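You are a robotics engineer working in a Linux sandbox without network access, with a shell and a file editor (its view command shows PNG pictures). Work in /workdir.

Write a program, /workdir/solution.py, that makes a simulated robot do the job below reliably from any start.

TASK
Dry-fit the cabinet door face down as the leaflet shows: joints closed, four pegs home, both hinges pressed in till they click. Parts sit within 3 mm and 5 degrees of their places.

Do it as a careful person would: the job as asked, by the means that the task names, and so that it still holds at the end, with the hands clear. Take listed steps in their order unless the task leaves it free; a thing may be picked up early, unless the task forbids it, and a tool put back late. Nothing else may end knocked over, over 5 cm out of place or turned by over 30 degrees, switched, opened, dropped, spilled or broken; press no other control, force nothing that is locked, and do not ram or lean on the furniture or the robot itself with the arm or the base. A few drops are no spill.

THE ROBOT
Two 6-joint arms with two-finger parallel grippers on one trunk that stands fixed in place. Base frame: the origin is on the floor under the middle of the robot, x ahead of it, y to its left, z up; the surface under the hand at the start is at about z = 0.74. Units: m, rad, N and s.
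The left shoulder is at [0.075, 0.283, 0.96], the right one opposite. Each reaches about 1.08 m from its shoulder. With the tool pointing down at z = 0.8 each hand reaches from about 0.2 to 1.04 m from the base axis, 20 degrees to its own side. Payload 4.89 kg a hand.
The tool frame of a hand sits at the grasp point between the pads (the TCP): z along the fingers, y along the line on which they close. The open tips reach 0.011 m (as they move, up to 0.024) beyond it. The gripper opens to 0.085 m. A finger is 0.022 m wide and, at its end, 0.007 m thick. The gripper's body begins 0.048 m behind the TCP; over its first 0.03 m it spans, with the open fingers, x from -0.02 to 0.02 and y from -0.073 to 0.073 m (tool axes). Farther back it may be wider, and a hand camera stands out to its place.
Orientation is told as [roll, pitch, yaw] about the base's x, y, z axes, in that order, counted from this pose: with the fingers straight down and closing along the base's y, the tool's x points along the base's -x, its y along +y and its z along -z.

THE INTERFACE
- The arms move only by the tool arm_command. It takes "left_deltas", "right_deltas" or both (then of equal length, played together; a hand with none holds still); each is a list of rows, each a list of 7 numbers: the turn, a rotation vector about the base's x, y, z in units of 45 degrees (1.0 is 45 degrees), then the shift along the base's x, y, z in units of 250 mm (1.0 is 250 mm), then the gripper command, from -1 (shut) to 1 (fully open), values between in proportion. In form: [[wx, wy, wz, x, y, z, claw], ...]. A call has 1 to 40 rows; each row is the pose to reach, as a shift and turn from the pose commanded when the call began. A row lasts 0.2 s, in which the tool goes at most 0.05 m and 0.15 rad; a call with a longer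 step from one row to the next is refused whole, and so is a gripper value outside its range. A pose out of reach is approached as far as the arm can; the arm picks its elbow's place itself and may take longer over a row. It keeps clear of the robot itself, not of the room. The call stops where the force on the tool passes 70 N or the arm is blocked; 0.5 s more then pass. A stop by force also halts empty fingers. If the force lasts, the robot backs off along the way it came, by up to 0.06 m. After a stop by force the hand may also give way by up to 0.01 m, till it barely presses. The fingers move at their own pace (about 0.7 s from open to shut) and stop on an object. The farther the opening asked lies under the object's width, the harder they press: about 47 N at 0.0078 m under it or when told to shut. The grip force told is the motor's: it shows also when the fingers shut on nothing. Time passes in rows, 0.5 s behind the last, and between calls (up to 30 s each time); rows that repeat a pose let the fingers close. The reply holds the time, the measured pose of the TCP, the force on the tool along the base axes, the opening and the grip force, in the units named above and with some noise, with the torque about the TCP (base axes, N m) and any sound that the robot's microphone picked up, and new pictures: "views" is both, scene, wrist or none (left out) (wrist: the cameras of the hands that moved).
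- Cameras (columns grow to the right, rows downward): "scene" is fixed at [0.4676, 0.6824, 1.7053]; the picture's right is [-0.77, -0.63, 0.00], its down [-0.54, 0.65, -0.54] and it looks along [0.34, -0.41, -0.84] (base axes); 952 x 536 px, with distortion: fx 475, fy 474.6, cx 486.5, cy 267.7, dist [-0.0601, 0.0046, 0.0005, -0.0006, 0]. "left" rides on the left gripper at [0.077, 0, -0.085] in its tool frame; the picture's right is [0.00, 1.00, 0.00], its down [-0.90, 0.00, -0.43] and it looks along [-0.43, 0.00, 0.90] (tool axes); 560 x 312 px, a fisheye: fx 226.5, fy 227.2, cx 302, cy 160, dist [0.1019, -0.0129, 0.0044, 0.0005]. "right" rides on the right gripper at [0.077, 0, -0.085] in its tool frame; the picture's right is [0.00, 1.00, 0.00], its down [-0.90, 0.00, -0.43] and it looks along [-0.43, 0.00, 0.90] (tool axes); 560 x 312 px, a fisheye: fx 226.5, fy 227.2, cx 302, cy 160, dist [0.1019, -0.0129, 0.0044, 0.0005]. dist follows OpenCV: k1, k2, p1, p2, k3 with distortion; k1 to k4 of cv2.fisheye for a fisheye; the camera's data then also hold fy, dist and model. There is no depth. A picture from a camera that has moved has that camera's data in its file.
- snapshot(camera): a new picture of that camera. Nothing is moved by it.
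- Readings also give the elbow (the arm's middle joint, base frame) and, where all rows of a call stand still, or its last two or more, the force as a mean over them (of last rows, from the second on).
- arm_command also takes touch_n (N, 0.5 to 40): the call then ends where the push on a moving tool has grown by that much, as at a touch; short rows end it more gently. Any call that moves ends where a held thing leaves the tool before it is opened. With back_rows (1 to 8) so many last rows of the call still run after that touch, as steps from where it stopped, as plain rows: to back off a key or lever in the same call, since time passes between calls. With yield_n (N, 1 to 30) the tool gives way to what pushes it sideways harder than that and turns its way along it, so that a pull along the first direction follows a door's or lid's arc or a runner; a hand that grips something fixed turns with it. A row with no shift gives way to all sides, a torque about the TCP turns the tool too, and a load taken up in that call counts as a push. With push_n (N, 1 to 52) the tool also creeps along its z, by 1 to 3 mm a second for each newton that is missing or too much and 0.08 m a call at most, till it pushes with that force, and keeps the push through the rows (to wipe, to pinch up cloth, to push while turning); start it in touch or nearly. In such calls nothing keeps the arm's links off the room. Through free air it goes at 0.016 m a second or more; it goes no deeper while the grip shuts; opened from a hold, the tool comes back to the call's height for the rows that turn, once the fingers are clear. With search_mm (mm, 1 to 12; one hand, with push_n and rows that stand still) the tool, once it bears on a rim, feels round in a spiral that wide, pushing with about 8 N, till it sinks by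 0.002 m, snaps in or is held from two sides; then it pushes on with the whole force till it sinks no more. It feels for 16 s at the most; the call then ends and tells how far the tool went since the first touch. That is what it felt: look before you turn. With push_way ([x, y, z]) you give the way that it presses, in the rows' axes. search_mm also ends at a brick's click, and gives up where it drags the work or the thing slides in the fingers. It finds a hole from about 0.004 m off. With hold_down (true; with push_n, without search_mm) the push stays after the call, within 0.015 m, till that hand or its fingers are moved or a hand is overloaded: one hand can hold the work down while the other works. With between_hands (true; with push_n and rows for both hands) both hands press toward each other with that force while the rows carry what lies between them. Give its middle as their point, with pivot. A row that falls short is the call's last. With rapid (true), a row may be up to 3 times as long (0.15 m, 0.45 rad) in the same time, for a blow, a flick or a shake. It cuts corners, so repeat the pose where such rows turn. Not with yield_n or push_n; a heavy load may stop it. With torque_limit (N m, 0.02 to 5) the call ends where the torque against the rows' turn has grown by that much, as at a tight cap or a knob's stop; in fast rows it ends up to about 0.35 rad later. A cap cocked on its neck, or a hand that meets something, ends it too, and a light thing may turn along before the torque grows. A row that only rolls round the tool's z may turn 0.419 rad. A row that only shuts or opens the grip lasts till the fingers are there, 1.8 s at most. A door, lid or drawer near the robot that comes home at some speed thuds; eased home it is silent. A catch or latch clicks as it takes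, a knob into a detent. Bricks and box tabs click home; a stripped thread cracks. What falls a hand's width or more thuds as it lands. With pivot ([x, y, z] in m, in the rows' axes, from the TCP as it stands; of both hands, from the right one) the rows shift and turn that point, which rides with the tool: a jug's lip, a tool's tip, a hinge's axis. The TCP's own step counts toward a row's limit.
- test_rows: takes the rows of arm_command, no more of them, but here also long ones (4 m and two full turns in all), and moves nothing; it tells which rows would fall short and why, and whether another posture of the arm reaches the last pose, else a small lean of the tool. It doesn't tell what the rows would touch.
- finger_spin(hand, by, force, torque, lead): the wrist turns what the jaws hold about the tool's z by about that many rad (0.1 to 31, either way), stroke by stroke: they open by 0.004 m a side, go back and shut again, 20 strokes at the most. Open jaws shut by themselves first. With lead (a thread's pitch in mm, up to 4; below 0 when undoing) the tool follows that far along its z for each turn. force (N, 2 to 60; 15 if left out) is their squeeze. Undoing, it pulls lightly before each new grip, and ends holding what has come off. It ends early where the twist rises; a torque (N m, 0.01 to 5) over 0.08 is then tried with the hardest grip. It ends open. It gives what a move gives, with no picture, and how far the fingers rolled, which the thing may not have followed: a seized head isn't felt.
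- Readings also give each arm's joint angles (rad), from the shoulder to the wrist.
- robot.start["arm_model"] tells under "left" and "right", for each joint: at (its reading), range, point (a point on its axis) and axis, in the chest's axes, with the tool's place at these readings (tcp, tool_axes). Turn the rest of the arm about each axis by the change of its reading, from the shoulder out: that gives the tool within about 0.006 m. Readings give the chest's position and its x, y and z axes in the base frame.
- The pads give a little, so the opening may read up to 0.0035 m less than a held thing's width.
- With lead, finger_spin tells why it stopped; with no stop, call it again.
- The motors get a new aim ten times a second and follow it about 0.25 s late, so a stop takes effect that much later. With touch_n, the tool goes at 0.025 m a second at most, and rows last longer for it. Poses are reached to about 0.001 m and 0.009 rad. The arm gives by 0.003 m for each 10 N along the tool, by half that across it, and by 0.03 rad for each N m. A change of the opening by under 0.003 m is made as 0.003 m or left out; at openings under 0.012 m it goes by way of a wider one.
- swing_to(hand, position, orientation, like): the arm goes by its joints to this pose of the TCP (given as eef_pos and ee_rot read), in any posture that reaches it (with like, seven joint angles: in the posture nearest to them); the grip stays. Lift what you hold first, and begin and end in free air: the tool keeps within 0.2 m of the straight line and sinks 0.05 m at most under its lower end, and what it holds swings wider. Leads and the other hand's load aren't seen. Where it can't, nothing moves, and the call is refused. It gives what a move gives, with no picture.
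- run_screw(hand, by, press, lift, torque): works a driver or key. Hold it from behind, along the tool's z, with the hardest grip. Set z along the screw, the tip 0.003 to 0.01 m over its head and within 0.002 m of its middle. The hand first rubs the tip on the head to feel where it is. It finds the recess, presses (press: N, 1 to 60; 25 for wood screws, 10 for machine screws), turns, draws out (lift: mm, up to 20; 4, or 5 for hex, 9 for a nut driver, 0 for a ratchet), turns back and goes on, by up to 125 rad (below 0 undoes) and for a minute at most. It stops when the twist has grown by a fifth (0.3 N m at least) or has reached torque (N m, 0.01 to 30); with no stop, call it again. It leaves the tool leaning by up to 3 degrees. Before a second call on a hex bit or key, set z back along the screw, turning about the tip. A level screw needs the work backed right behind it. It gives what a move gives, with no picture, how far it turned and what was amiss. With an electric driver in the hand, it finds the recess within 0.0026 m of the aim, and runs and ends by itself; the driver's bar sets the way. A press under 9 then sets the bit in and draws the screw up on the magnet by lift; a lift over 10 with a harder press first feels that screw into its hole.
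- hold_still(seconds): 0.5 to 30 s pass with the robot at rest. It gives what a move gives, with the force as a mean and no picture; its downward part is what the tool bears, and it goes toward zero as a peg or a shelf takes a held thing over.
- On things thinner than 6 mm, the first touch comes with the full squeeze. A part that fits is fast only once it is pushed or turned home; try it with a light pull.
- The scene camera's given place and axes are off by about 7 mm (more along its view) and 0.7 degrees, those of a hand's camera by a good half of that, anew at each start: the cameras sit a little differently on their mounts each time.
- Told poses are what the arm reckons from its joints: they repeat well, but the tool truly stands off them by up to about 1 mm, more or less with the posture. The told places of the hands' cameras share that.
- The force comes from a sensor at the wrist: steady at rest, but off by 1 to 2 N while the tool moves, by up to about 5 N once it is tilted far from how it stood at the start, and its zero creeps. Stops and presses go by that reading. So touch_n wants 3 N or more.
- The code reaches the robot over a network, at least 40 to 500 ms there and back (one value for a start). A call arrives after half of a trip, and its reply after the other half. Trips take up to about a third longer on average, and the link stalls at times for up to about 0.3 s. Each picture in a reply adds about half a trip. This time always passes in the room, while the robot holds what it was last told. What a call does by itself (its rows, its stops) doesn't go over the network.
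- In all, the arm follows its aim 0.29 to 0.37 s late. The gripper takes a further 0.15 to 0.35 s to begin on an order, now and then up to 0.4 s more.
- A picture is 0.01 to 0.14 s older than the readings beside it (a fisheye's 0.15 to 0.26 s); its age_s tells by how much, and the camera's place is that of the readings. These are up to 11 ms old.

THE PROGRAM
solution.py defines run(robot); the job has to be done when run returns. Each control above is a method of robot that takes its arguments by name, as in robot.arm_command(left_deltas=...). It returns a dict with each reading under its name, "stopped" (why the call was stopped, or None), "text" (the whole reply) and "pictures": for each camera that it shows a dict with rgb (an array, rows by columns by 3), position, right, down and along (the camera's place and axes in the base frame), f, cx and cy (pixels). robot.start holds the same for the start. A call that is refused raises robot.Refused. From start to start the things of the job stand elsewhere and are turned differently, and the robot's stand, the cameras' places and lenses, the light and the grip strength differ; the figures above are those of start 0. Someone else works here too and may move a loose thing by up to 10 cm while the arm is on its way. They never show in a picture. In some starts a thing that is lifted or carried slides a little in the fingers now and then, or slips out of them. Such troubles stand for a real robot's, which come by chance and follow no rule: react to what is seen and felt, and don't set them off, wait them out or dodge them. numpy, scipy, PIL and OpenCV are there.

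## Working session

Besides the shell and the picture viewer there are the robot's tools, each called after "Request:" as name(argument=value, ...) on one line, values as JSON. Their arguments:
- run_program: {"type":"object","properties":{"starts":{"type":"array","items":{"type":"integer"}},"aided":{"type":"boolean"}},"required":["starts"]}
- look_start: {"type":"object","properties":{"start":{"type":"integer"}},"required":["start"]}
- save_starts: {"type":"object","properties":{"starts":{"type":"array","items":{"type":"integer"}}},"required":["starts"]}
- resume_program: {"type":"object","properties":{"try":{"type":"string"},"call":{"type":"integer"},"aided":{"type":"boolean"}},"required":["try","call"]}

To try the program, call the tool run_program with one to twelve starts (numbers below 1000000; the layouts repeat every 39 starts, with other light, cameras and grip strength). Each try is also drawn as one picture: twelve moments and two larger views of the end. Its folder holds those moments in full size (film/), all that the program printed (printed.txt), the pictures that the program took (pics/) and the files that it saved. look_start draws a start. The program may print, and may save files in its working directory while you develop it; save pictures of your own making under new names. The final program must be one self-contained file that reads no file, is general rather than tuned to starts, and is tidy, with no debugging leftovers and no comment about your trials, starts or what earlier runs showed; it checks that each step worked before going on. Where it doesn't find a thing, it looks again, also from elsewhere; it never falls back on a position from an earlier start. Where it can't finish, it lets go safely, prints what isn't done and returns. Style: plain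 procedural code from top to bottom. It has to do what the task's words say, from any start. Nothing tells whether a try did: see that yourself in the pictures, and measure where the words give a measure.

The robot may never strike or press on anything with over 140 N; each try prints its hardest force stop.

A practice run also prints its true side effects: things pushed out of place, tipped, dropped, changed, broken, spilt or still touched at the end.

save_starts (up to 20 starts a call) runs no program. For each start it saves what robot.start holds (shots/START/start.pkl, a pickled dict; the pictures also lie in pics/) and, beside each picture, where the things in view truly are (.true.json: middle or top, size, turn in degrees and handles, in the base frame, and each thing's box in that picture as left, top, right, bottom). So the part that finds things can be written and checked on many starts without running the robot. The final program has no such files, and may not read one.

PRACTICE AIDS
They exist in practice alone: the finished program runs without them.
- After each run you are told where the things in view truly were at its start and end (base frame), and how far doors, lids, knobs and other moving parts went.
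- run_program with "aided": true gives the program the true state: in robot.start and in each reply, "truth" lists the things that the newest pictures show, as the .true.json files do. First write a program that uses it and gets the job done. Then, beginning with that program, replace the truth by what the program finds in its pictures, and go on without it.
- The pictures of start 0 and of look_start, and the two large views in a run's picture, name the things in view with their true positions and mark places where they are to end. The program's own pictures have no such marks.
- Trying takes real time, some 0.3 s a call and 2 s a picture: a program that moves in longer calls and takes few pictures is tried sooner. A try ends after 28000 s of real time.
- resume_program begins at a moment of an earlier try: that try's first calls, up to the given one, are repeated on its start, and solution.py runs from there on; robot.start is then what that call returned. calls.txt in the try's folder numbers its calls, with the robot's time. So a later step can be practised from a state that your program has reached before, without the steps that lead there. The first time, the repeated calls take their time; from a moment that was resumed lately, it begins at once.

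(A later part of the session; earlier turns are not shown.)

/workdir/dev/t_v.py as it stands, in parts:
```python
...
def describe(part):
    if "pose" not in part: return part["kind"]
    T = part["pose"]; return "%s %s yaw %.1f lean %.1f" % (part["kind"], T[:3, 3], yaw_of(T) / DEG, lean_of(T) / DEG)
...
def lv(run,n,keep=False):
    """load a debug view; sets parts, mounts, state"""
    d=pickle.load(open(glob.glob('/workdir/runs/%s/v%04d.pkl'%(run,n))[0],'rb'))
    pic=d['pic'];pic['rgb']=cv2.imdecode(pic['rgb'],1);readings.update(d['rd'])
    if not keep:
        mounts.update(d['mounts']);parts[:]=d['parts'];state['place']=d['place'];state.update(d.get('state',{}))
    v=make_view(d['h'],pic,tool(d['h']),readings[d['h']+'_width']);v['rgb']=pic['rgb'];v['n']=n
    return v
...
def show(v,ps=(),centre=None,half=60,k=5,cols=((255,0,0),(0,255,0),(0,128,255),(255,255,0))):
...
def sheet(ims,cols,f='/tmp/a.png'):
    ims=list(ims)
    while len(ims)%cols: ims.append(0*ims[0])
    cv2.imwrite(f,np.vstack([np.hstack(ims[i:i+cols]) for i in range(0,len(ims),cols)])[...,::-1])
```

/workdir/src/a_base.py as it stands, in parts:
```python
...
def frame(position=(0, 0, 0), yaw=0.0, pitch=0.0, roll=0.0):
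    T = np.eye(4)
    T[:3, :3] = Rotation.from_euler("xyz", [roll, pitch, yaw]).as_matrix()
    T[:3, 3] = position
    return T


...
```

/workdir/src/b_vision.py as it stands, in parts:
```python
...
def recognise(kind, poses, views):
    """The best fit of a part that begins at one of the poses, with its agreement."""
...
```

View /tmp/a.png

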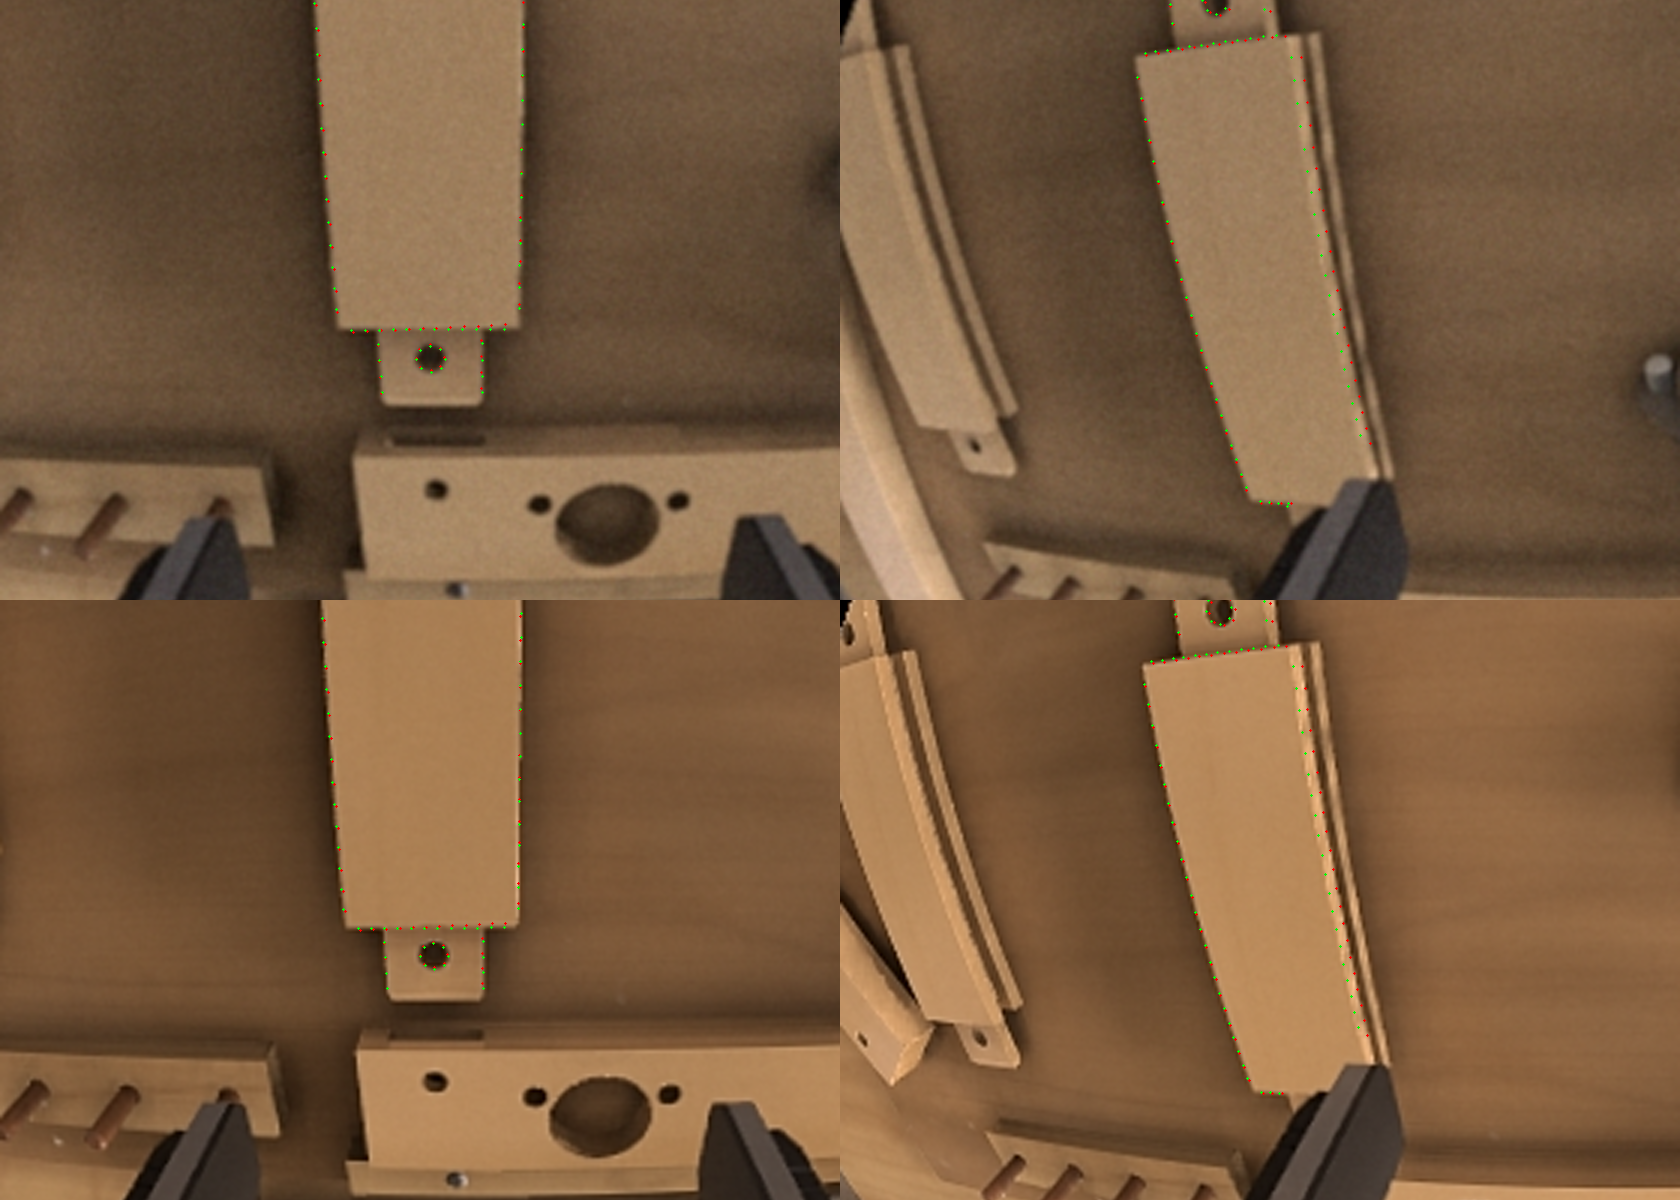

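```bash
cd /workdir; for s in 39 42 43 44 46 47 48 49 50; do echo "=== $s"; grep '^##' runs/011_start$s/trace.txt | grep -E "confirm peg|candidates peg|entered|searched|peg at|hinge at|door off|TROUBLE" | sed -e 's/^## //' -e 's/yaw.*lean/lean/' -e 's/ [-0-9.]*deg//g' | cut -c1-130 | awk '/door off/{f=1} f' | head -16; done
```

```text
=== 39
[316 593s] door off -0.1 ['[ 0.6 -0.3  0. ]', '[-201.   -0.   -0.]']
[324 602s] confirm peg 0.83 peg [ 0.9018 -0.0198  0.769 ] lean 0.0 moved [ 1.6  0.6 -0. ]
[336 618s] entered peg -0.1 F [-0.1  1.7  0.7] True
[337 626s] searched [ 1.9  0.5 -0.3] F [-0.9  2.   0.3]
[340 629s] peg at [ 1.7  0.6 -0.4] True
[352 643s] confirm peg 0.85 peg [ 0.9016 -0.0603  0.769 ] lean 0.0 moved [1.4 0.4 0. ]
[364 662s] entered peg 1.1 F [-0.1  1.1  0.3] True
[365 680s] searched [-1.8  2.5 -1.2] F [-3.4 -0.6  9. ]
[367 682s] peg at [-1.9  2.4 -1.3] True
[382 706s] confirm peg 0.9 peg [ 0.9011 -0.0997  0.769 ] lean 0.0 moved [1.1 0.9 0. ]
[391 721s] entered peg 0.1 F [0.6 0.4 0.2] True
[392 738s] searched [-1.  -0.2 14.9] F [ 0.6 -1.8  9.2]
[392 738s] TROUBLE the hole for the peg is not to be found
[425 784s] candidates peg [(0.97), (0.97), (0.89), (0.77), (0.77), (0.76), (0.75)]
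[433 809s] confirm peg 0.92 peg [ 0.9006 -0.0996  0.769 ] lean 0.0 moved [0.1 0.4 0. ]
[445 827s] entered peg 0.0 F [ 0.7 -0.2  0.5] True
=== 42
[453 926s] door off 0.6 ['[0.8 0.2 0. ]', '[-200.4    0.8    0. ]']
[462 943s] confirm peg 0.93 peg [ 0.9007 -0.1101  0.769 ] lean 0.0 moved [0.5 0.1 0. ]
[474 962s] entered peg 5.4 F [ 0.4 -0.8  1.5] False
[479 968s] peg at [0.1 0.2 0.1] True
[492 989s] confirm peg 0.87 peg [ 0.9001 -0.0706  0.769 ] lean 0.0 moved [-0.1 -0.2 -0. ]
[498 999s] TROUBLE the left hand was stopped on its way
[525 1038s] candidates peg [(0.98), (0.98), (0.83), (0.71), (0.69), (0.66), (0.63)]
[534 1067s] confirm peg 0.35 peg [0.5925 0.436  0.769 ] lean 0.0 moved [-4.  -3.2  0. ]
[534 1067s] TROUBLE a peg is not where it was
[561 1104s] candidates peg [(0.98), (0.97), (0.96), (0.95), (0.9), (0.65), (0.62)]
[570 1134s] confirm peg 0.41 peg [0.6017 0.5154 0.769 ] lean 0.0 moved [ 5.2 -3.8  0. ]
[570 1134s] TROUBLE a peg is not where it was
[597 1174s] candidates peg [(0.97), (0.96), (0.69), (0.6), (0.6), (0.59), (0.57)]
[623 1224s] candidates peg [(0.99), (0.98), (0.69), (0.65), (0.64), (0.62), (0.58)]
[649 1274s] candidates peg [(0.99), (0.99), (0.99), (0.98), (0.97), (0.69), (0.62)]
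[658 1303s] confirm peg 0.33 peg [0.6087 0.5639 0.769 ] lean 0.0 moved [12.  13.3 -0. ]
=== 43
[520 1026s] door off 0.4 ['[0.9 0.2 0. ]', '[-200.6    0.5    0. ]']
[528 1037s] confirm peg 0.8 peg [0.9006 0.0297 0.769 ] lean 0.0 moved [ 0.7  1.2 -0. ]
[528 1037s] TROUBLE a peg is not where it was
[555 1076s] candidates peg [(0.95), (0.94), (0.91), (0.9), (0.59), (0.52), (0.5)]
[564 1104s] confirm peg 0.68 peg [0.9013 0.0292 0.769 ] lean 0.0 moved [ 0.7 -0.1  0. ]
[564 1104s] TROUBLE a peg is not where it was
[591 1143s] candidates peg [(0.96), (0.94), (0.89), (0.86), (0.63), (0.62), (0.47)]
[600 1169s] confirm peg 0.88 peg [0.9013 0.0284 0.769 ] lean 0.0 moved [ 1.5 -0.5  0. ]
[612 1186s] entered peg 1.3 F [ 3.  -0.9  1.3] True
[613 1189s] searched [ 0.  -0.  -0.4] F [ 1.3 -1.6  0.8]
[616 1193s] peg at [ 0.  -0.  -0.4] True
[628 1208s] confirm peg 0.79 peg [ 0.9001 -0.0105  0.769 ] lean 0.0 moved [0.3 0.5 0. ]
[628 1208s] TROUBLE a peg is not where it was
[655 1246s] candidates peg [(0.95), (0.95), (0.89), (0.65), (0.6), (0.55), (0.52)]
[664 1275s] confirm peg 0.7 peg [ 0.901  -0.0105  0.769 ] lean 0.0 moved [ 0.6  0.3 -0. ]
[664 1275s] TROUBLE a peg is not where it was
=== 44
[469 918s] door off -0.7 ['[ 0.7 -0.5  0. ]', '[-200.8   -0.9    0. ]']
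[477 928s] confirm peg 0.89 peg [ 0.9011 -0.0202  0.769 ] lean 0.0 moved [ 1.1 -0.  -0. ]
[489 946s] entered peg 6.3 F [ 0.6  0.8 -0.5] False
[494 953s] peg at [-0.4 -0.3  0.2] True
[506 968s] confirm peg 0.67 peg [ 0.8998 -0.0598  0.769 ] lean 0.0 moved [ 0.1  0.5 -0. ]
[506 968s] TROUBLE a peg is not where it was
[533 1009s] candidates peg [(0.96), (0.95), (0.93), (0.93), (0.86), (0.58), (0.57)]
[542 1039s] confirm peg 0.19 peg [0.5978 0.5562 0.769 ] lean 0.0 moved [ 0.8 -7.7 -0. ]
[542 1039s] TROUBLE a peg is not where it was
[569 1077s] candidates peg [(0.97), (0.95), (0.87), (0.81), (0.73), (0.72), (0.7)]
[578 1109s] confirm peg 0.69 peg [ 0.9013 -0.0605  0.769 ] lean 0.0 moved [-0.  -0.3  0. ]
[578 1109s] TROUBLE a peg is not where it was
[606 1150s] candidates peg [(0.97), (0.95), (0.94), (0.93), (0.9), (0.9), (0.79)]
[615 1180s] confirm peg 0.31 peg [0.5956 0.5333 0.769 ] lean 0.0 moved [ -1.5 -11.5  -0. ]
[615 1180s] TROUBLE a peg is not where it was
[642 1218s] candidates peg [(0.96), (0.96), (0.95), (0.93), (0.58), (0.56), (0.56)]
=== 46
[596 1198s] door off -0.9 ['[ 1.  -0.9  0. ]', '[-201.    -1.4    0. ]']
[605 1216s] confirm peg 0.87 peg [ 0.9012 -0.1095  0.769 ] lean 0.0 moved [0.6 0.1 0. ]
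[614 1232s] entered peg -0.1 F [-1.  -0.7  0. ] True
[615 1245s] searched [-0.7 -4.   1.1] F [-1.  -0.2  1.8]
[619 1251s] peg at [-0.6 -4.2 -1.2] True
[632 1274s] confirm peg 0.85 peg [ 0.902  -0.0692  0.769 ] lean 0.0 moved [ 1.8  0.3 -0. ]
[644 1296s] entered peg 5.7 F [ 1.5 -1.6  0.1] False
[649 1303s] peg at [ 0.1  0.1 -0.2] True
[662 1327s] confirm peg 0.95 peg [ 0.9009 -0.1497  0.769 ] lean 0.0 moved [1.6 0.4 0. ]
[672 1346s] entered peg 5.9 F [-1.  -0.6 -0.5] False
[678 1354s] peg at [ 0.3  0.  -0.6] True
[690 1371s] confirm peg 0.93 peg [ 0.9006 -0.1899  0.769 ] lean 0.0 moved [ 1.3  0.  -0. ]
[700 1392s] entered peg 0.7 F [-0.9 -1.  -0.7] True
[701 1396s] searched [ 0.2 -0.3 -0.2] F [-0.9 -0.8  0.1]
[703 1398s] peg at [ 0.3 -0.2 -0.2] True
[762 1515s] entered hinge 0.4 F [ 1.  -1.4 -0.6] True
=== 47
[406 828s] door off 0.9 ['[0.8 0.2 0. ]', '[-201.1    1.4    0. ]']
[416 847s] confirm peg 0.93 peg [ 0.9003 -0.1105  0.769 ] lean 0.0 moved [-0.1  0.1  0. ]
[426 864s] entered peg 6.0 F [0.2 1.  0.4] False
[431 870s] peg at [ 0.5 -0.2 -0. ] True
[444 891s] confirm peg 0.78 peg [ 0.8995 -0.0696  0.769 ] lean 0.0 moved [-1.1  1.1 -0. ]
[444 891s] TROUBLE a peg is not where it was
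[471 931s] candidates peg [(0.98), (0.97), (0.96), (0.72), (0.63), (0.6), (0.57)]
[480 960s] confirm peg 0.87 peg [ 0.9005 -0.0709  0.769 ] lean 0.0 moved [ 0.4 -0.3 -0. ]
[492 979s] entered peg 1.6 F [-0.1  0.1  0.5] True
[493 990s] searched [-8.7  5.8 -0.5] F [-0.2 -4.   7.9]
[494 991s] peg at [-8.3  5.7 -0.6] True
[508 1015s] confirm peg 0.95 peg [ 0.9006 -0.1506  0.769 ] lean 0.0 moved [1.  0.1 0. ]
[514 1025s] TROUBLE the right hand was stopped on its way
[542 1066s] candidates peg [(0.98), (0.71), (0.7), (0.6), (0.59), (0.57), (0.56)]
[568 1115s] candidates peg [(0.99), (0.75), (0.69), (0.68), (0.64), (0.64), (0.64)]
[594 1165s] candidates peg [(0.98), (0.93), (0.67), (0.65), (0.62), (0.61), (0.61)]
=== 48
[724 1639s] door off 0.5 ['[0.7 0.1 0. ]', '[-201.1    0.9    0. ]']
[732 1651s] confirm peg 0.17 peg [0.6007 0.1904 0.769 ] lean 0.0 moved [ 4.7  0.7 -0. ]
[732 1651s] TROUBLE a peg is not where it was
[759 1695s] candidates peg [(0.99), (0.98), (0.98), (0.96), (0.96), (0.95), (0.68)]
[767 1721s] confirm peg 0.94 peg [ 0.9005 -0.1497  0.769 ] lean 0.0 moved [ 0.3 -0.1 -0. ]
[777 1739s] entered peg 6.1 F [ 0.5 -0.6  1.2] False
[782 1746s] peg at [ 0.6  0.2 -0.5] True
[795 1770s] confirm peg 0.21 peg [0.6002 0.4698 0.769 ] lean 0.0 moved [ 3.3 -8.3 -0. ]
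[795 1770s] TROUBLE a peg is not where it was
=== 49
[315 614s] door off -0.4 ['[ 0.4 -0.5  0. ]', '[-201.1    0.1   -0. ]']
[324 631s] confirm peg 0.9 peg [ 0.8996 -0.161   0.769 ] lean 0.0 moved [-0.2  0.   0. ]
[336 648s] entered peg 1.3 F [-0.2  1.1  1.1] True
[337 651s] searched [-0.5 -0.7 -0.2] F [0.1 0.7 1.3]
[340 655s] peg at [-0.6 -0.6 -0.3] True
[353 676s] confirm peg 0.36 peg [ 0.588  -0.0717  0.769 ] lean 0.4 moved [-7.4  3.8  0. ]
[353 676s] TROUBLE a peg is not where it was
[380 715s] candidates peg [(0.98), (0.98), (0.97), (0.96), (0.92), (0.9), (0.88)]
[389 747s] confirm peg 0.3 peg [ 0.5914 -0.2213  0.769 ] lean 0.2 moved [-5.2 -6.2  0. ]
[389 747s] TROUBLE a peg is not where it was
[416 786s] candidates peg [(0.98), (0.97), (0.97), (0.96), (0.95), (0.95), (0.95)]
[420 806s] confirm peg 0.93 peg [ 0.9004 -0.1207  0.769 ] lean 0.0 moved [1.1 0.6 0. ]
[439 839s] confirm peg 0.87 peg [0.6183 0.096  0.7691] lean 0.0 moved [-0.4 -0.2  0.1]
[448 854s] entered peg 6.6 F [-1.2 -1.1  0.4] False
[453 861s] peg at [ 0.  -0.2  0. ] True
[466 883s] confirm peg 0.95 peg [ 0.9012 -0.2001  0.769 ] lean 0.0 moved [ 1.3  1.  -0. ]
=== 50
[340 660s] door off 0.2 ['[1.1 0.2 0. ]', '[-200.4   -0.1    0. ]']
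[349 676s] confirm peg 0.78 peg [ 0.8997 -0.07    0.769 ] lean 0.0 moved [0.4 0.2 0. ]
[349 676s] TROUBLE a peg is not where it was
[378 716s] candidates peg [(0.96), (0.95), (0.92), (0.88), (0.6), (0.57), (0.56)]
[386 739s] confirm peg 0.9 peg [ 0.9002 -0.1099  0.769 ] lean 0.0 moved [-0.3  0.1  0. ]
[398 756s] entered peg 5.7 F [-0.6 -0.9  1. ] False
[403 762s] peg at [-0.1 -0.2 -0. ] True
[416 782s] confirm peg 0.79 peg [ 0.9001 -0.0707  0.769 ] lean 0.0 moved [-0.3 -0.8 -0. ]
[416 782s] TROUBLE a peg is not where it was
[443 820s] candidates peg [(0.95), (0.94), (0.92), (0.61), (0.61), (0.6), (0.59)]
[452 850s] confirm peg 0.8 peg [ 0.9016 -0.0724  0.769 ] lean 0.0 moved [ 2.5 -1.9 -0. ]
[452 850s] TROUBLE a peg is not where it was
[479 888s] candidates peg [(0.98), (0.98), (0.89), (0.62), (0.59), (0.58), (0.57)]
[488 916s] confirm peg 0.8 peg [ 0.9014 -0.0725  0.769 ] lean 0.0 moved [ 1.7 -2.3  0. ]
[500 935s] entered peg 0.2 F [-1.5  1.4  1.1] True
[501 942s] searched [ 2.4 -1.2 -0.8] F [-1.5  1.4  0.8]
```

```bash
cd /workdir; cat > /tmp/t1.py <<'EOF'
exec(open('/workdir/dev/t_v.py').read())
ims=[]
for s,b,y in ((39,324,-.02),(39,382,-.1),(43,564,.03),(44,506,-.06),(50,452,-.07),(46,632,-.07)):
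    R='011_start%d'%s
    V=[lv(R,b-2),lv(R,b)]
    p=min([q for q in parts if q['kind']=='peg'],key=lambda q:abs(q['pose'][1,3]-y)+abs(q['pose'][0,3]-.9))
    f=recognise('peg',[p['pose']],V);print(describe(f),f['score'])
    g=dict(p,pose=frame([.9,y,.769]))
    ims+=[show(v,[f,g],f['pose'][:3,3],40,5) for v in V]
sheet(ims,4)
EOF
python3 /tmp/t1.py
```

```text
peg [ 0.9018 -0.0198  0.769 ] yaw -14.9 lean 0.0 0.8292682926829268
peg [ 0.9011 -0.0997  0.769 ] yaw 0.4 lean 0.0 0.8994339624556099
peg [0.9013 0.0292 0.769 ] yaw -29.4 lean 0.0 0.6828073632062935
peg [ 0.8997 -0.0598  0.769 ] yaw -44.3 lean 0.0 0.6684947995150962
peg [ 0.9011 -0.0717  0.769 ] yaw -28.7 lean 0.0 0.7526892827051442
peg [ 0.9019 -0.0692  0.769 ] yaw -30.2 lean 0.0 0.8251048622698318
```

View /tmp/a.png

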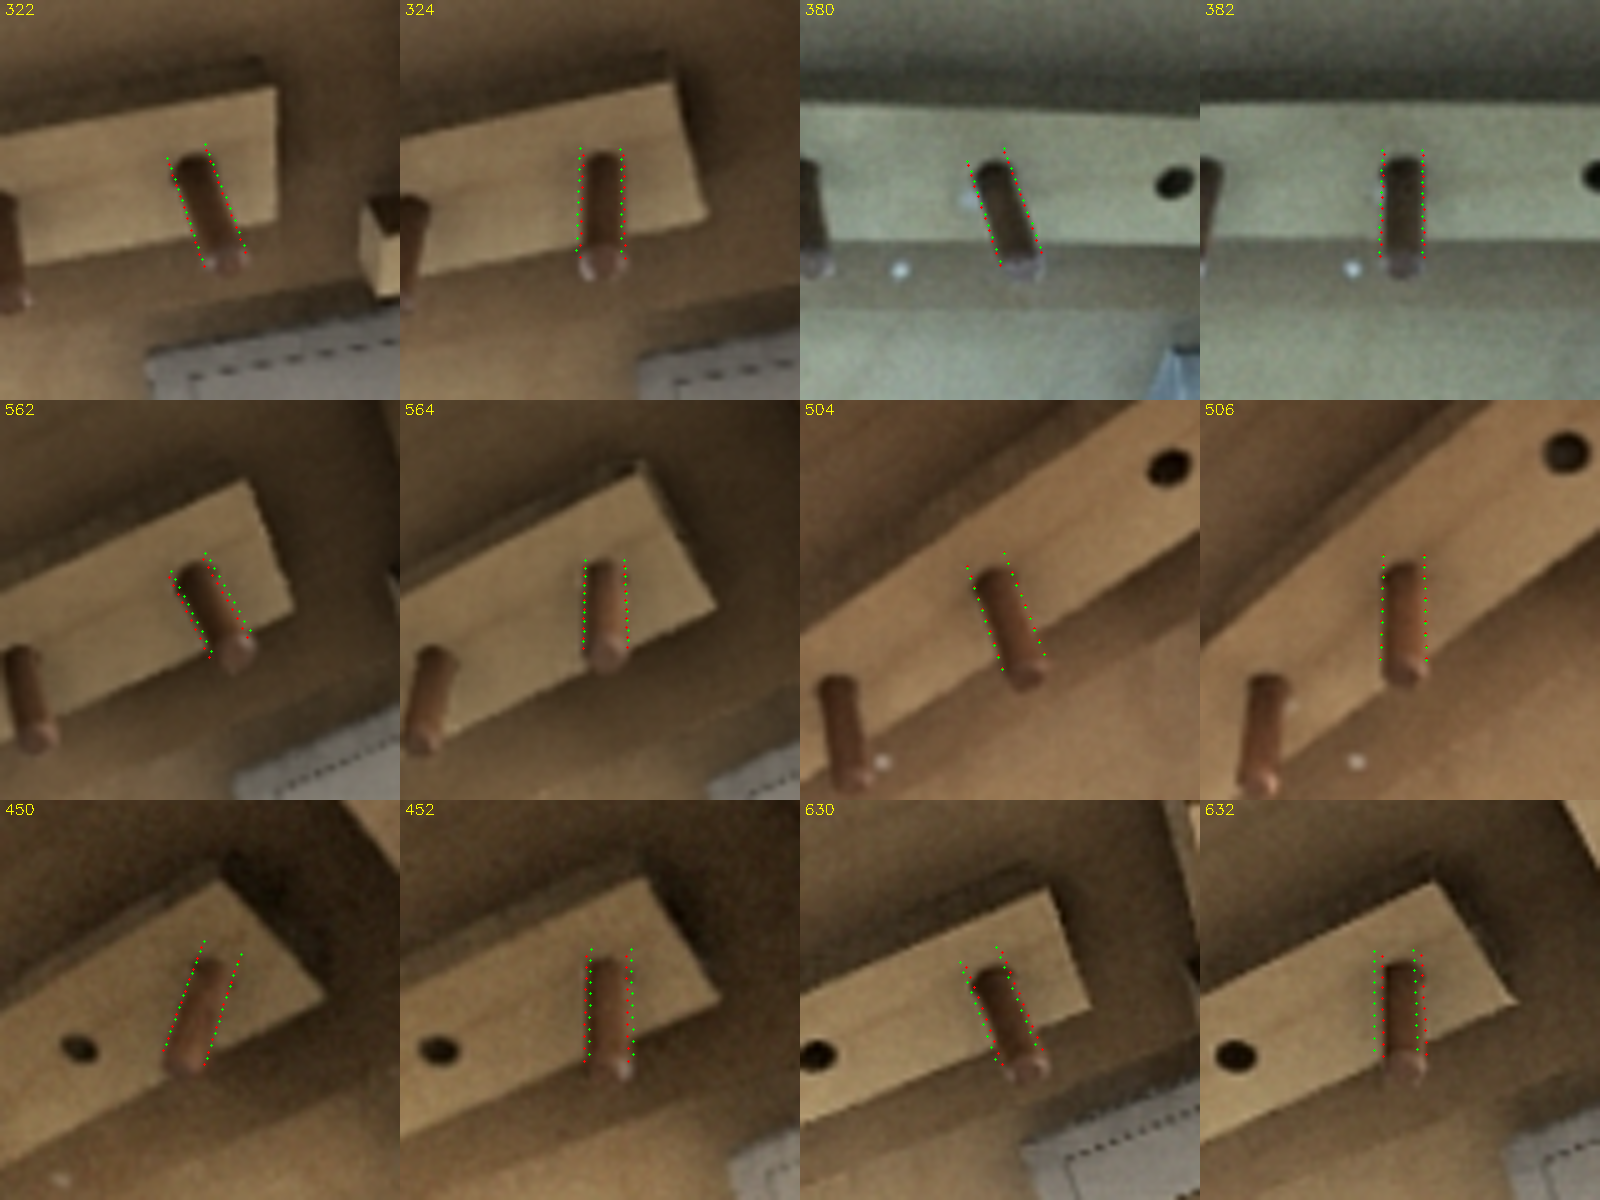

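```bash
cd /workdir; for s in 42 43 47 49; do echo "=== $s"; grep -B4 -E "TROUBLE.*(stopped|finger met|not hold)" runs/011_start$s/trace.txt | grep -v "^## .*STOPPED" | sed -e 's/e=\[[^]]*\] //' | cut -c1-250; done; grep -h "STOPPED" runs/011_*/trace.txt | sed 's/.*hand): //' | sort | uniq -c;  grep -h "HEARD" runs/011_*/trace.txt | sed 's/.*HEARD//' | sort | uniq -c
```

```text
=== 42
57 133.2 r n=3  p=[0.7154, -0.0529, 0.8043] r=[-0.003, 0.002, 0.344] F=[1.1, 0.7, -1.2] w=0.0499  
58 138.0 r n=19  p=[0.7504, -0.0026, 0.8037] r=[0.003, 0.0, 2.765] F=[0.5, 0.3, -1.2] w=0.0499  
59 139.7 r n=6  p=[0.7567, 0.0047, 0.7996] r=[0.004, 0.002, -3.14] F=[0.7, 0.4, 0.6] w=0.0393 stopped in row 6 (right hand): the held thing left the tool; the commanded pose is now the measured one 
## [59 140s] TROUBLE the right hand was stopped on its way
--
171 356.5 l n=2  p=[0.7434, -0.1629, 0.7741] r=[0.002, 0.005, 0.101] F=[-0.2, -0.9, -0.1] w=0.0499  
172 357.9 l n=3  p=[0.7432, -0.1631, 0.8043] r=[0.002, 0.007, 0.101] F=[-0.8, 0.1, -0.7] w=0.0499  
173 360.9 l n=14  p=[0.7562, 0.2523, 0.8224] r=[-0.007, 0.009, -0.004] F=[-0.5, -0.1, -0.4] w=0.0252 stopped in row 12 (left hand): the held thing left the tool; the commanded pose is now the measured one 
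## [173 361s] TROUBLE the left hand was stopped on its way
--
## [211 452s] confirm rail 0.96 rail [0.7528 0.1544 0.768 ] yaw 91.2 lean 0.0 moved [ 0.1 -0.2  0. ] 0.00deg
## [211 452s] groove 0.4430252946701412
212 453.5 l n=3  p=[0.7529, 0.1542, 0.8021] r=[0.002, 0.004, 0.026] F=[0.0, -0.7, 0.3] w=0.0632  
213 455.6 l n=8 {'touch_n': 7} p=[0.7527, 0.1546, 0.7857] r=[0.005, 0.002, 0.028] F=[-0.3, -1.3, 2.3] w=0.0632 stopped in row 8 (left hand): the force on the tool changed by as much as was asked; the commanded pose now lies on the row's line 
## [213 456s] TROUBLE a finger met something beside the rail
--
495 995.2 l n=2  p=[0.8957, -0.068, 0.8007] r=[0.003, -0.349, -0.518] F=[-0.1, -0.3, 0.2] w=0.0081  
496 996.5 l n=3  p=[0.8957, -0.0679, 0.8304] r=[0.003, -0.349, -0.518] F=[-1.2, 0.1, -1.1] w=0.0081  
498 998.6 l n=15  p=[0.824, -0.0238, 0.8435] r=[-0.003, -0.345, -0.489] F=[0.2, -0.3, -0.9] w=0.0000 stopped in row 5 (left hand): the held thing left the tool; the commanded pose is now the measured one 
## [498 999s] TROUBLE the left hand was stopped on its way
=== 43
176 345.2 l n=4  p=[0.8028, 0.3962, 0.8659] r=[-0.335, -0.066, 0.019] F=[1.1, -0.8, 0.7] w=0.0318  
## [177 345s] confirm hinge 0.72 hinge [0.8101 0.3602 0.7589] yaw -178.5 lean 100.0 moved [ 3.  -0.1 -4.7] 1.61deg
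178 347.1 l n=3  p=[0.8101, 0.3764, 0.8023] r=[-0.368, -0.056, 0.047] F=[1.2, -0.3, 0.9] w=0.0318  
179 349.6 l n=7 {'touch_n': 7} p=[0.8119, 0.3677, 0.779] r=[-0.367, -0.058, 0.047] F=[1.1, -0.6, 1.7] w=0.0318 stopped in row 7 (left hand): the force on the tool changed by as much as was asked; the commanded pose now lies on the row's line 
## [179 350s] TROUBLE a finger met something beside the hinge
--
## [215 431s] confirm hinge 0.72 hinge [0.8102 0.3599 0.7587] yaw -178.0 lean 100.6 moved [ 2.7 -0.5 -3. ] 0.95deg
216 433.0 l n=3  p=[0.8101, 0.3809, 0.8059] r=[-0.408, -0.035, 0.05] F=[1.1, 0.0, 1.1] w=0.0307  
217 435.1 l n=7 {'touch_n': 7} p=[0.8116, 0.3697, 0.78] r=[-0.41, -0.037, 0.051] F=[0.6, -0.4, 1.9] w=0.0307  
218 436.7 l n=2  p=[0.8116, 0.3698, 0.7802] r=[-0.41, -0.037, 0.051] F=[1.0, -0.5, 1.9] w=0.0218  
## [218 437s] TROUBLE the left hand does not hold the hinge
--
278 549.5 l n=3  p=[0.7359, -0.0704, 0.8052] r=[0.005, 0.0, 3.14] F=[0.5, -0.7, -0.6] w=0.0500  
279 554.4 l n=20  p=[0.7517, 0.2524, 0.8249] r=[0.002, 0.0, -0.758] F=[0.7, -0.2, -1.1] w=0.0500  
280 556.8 l n=9  p=[0.7565, 0.3547, 0.8009] r=[0.005, 0.0, 0.002] F=[1.6, -0.2, 0.6] w=0.0374 stopped in row 9 (left hand): the held thing left the tool; the commanded pose is now the measured one 
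## [280 557s] TROUBLE the left hand was stopped on its way
=== 47
124 261.4 l n=2  p=[0.7347, -0.1697, 0.7739] r=[-0.002, 0.0, 3.142] F=[-0.4, 0.5, 0.7] w=0.0499  
125 262.8 l n=3  p=[0.7345, -0.1697, 0.804] r=[0.0, 0.0, 3.14] F=[0.3, -0.2, -1.2] w=0.0499  
126 265.8 l n=20  p=[0.7423, -0.025, 0.8242] r=[0.005, -0.002, -2.067] F=[0.2, -0.3, 0.2] w=0.0000 stopped in row 10 (left hand): the held thing left the tool; the commanded pose is now the measured one 
## [126 266s] TROUBLE the left hand was stopped on its way
--
511 1020.9 r n=2  p=[0.8977, -0.1503, 0.7998] r=[0.002, -0.173, 0.0] F=[0.0, 1.0, 0.4] w=0.0081  
512 1022.3 r n=3  p=[0.8979, -0.1507, 0.8301] r=[0.002, -0.173, 0.0] F=[-0.5, 0.6, -1.1] w=0.0081  
514 1025.0 r n=13  p=[0.7811, 0.0952, 0.8423] r=[-0.002, -0.157, 0.482] F=[0.6, 0.6, 0.0] w=0.0000 stopped in row 8 (right hand): the held thing left the tool; the commanded pose is now the measured one 
## [514 1025s] TROUBLE the right hand was stopped on its way
=== 49
## [521 982s] confirm hinge 0.92 hinge [0.6694 0.5716 0.7515] yaw 29.3 lean 104.5 moved [ 0.7  0.3 -0.6] -1.53deg
522 983.7 l n=3  p=[0.6656, 0.5719, 0.7983] r=[-0.049, -0.007, 0.503] F=[-0.7, -1.4, 0.3] w=0.0317  
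523 985.8 l n=7 {'touch_n': 7} p=[0.6669, 0.5707, 0.7703] r=[-0.049, -0.007, 0.503] F=[-0.9, -1.1, 0.2] w=0.0317  
524 987.4 l n=2  p=[0.6667, 0.5708, 0.7703] r=[-0.049, -0.007, 0.503] F=[-0.8, -1.0, 0.2] w=0.0000  
## [524 987s] TROUBLE the left hand does not hold the hinge
      9 it sank and bears again, or is held from two sides; the commanded pose is now the measured one
      6 the held thing left the tool; the commanded pose is now the measured one
      5  snap
```

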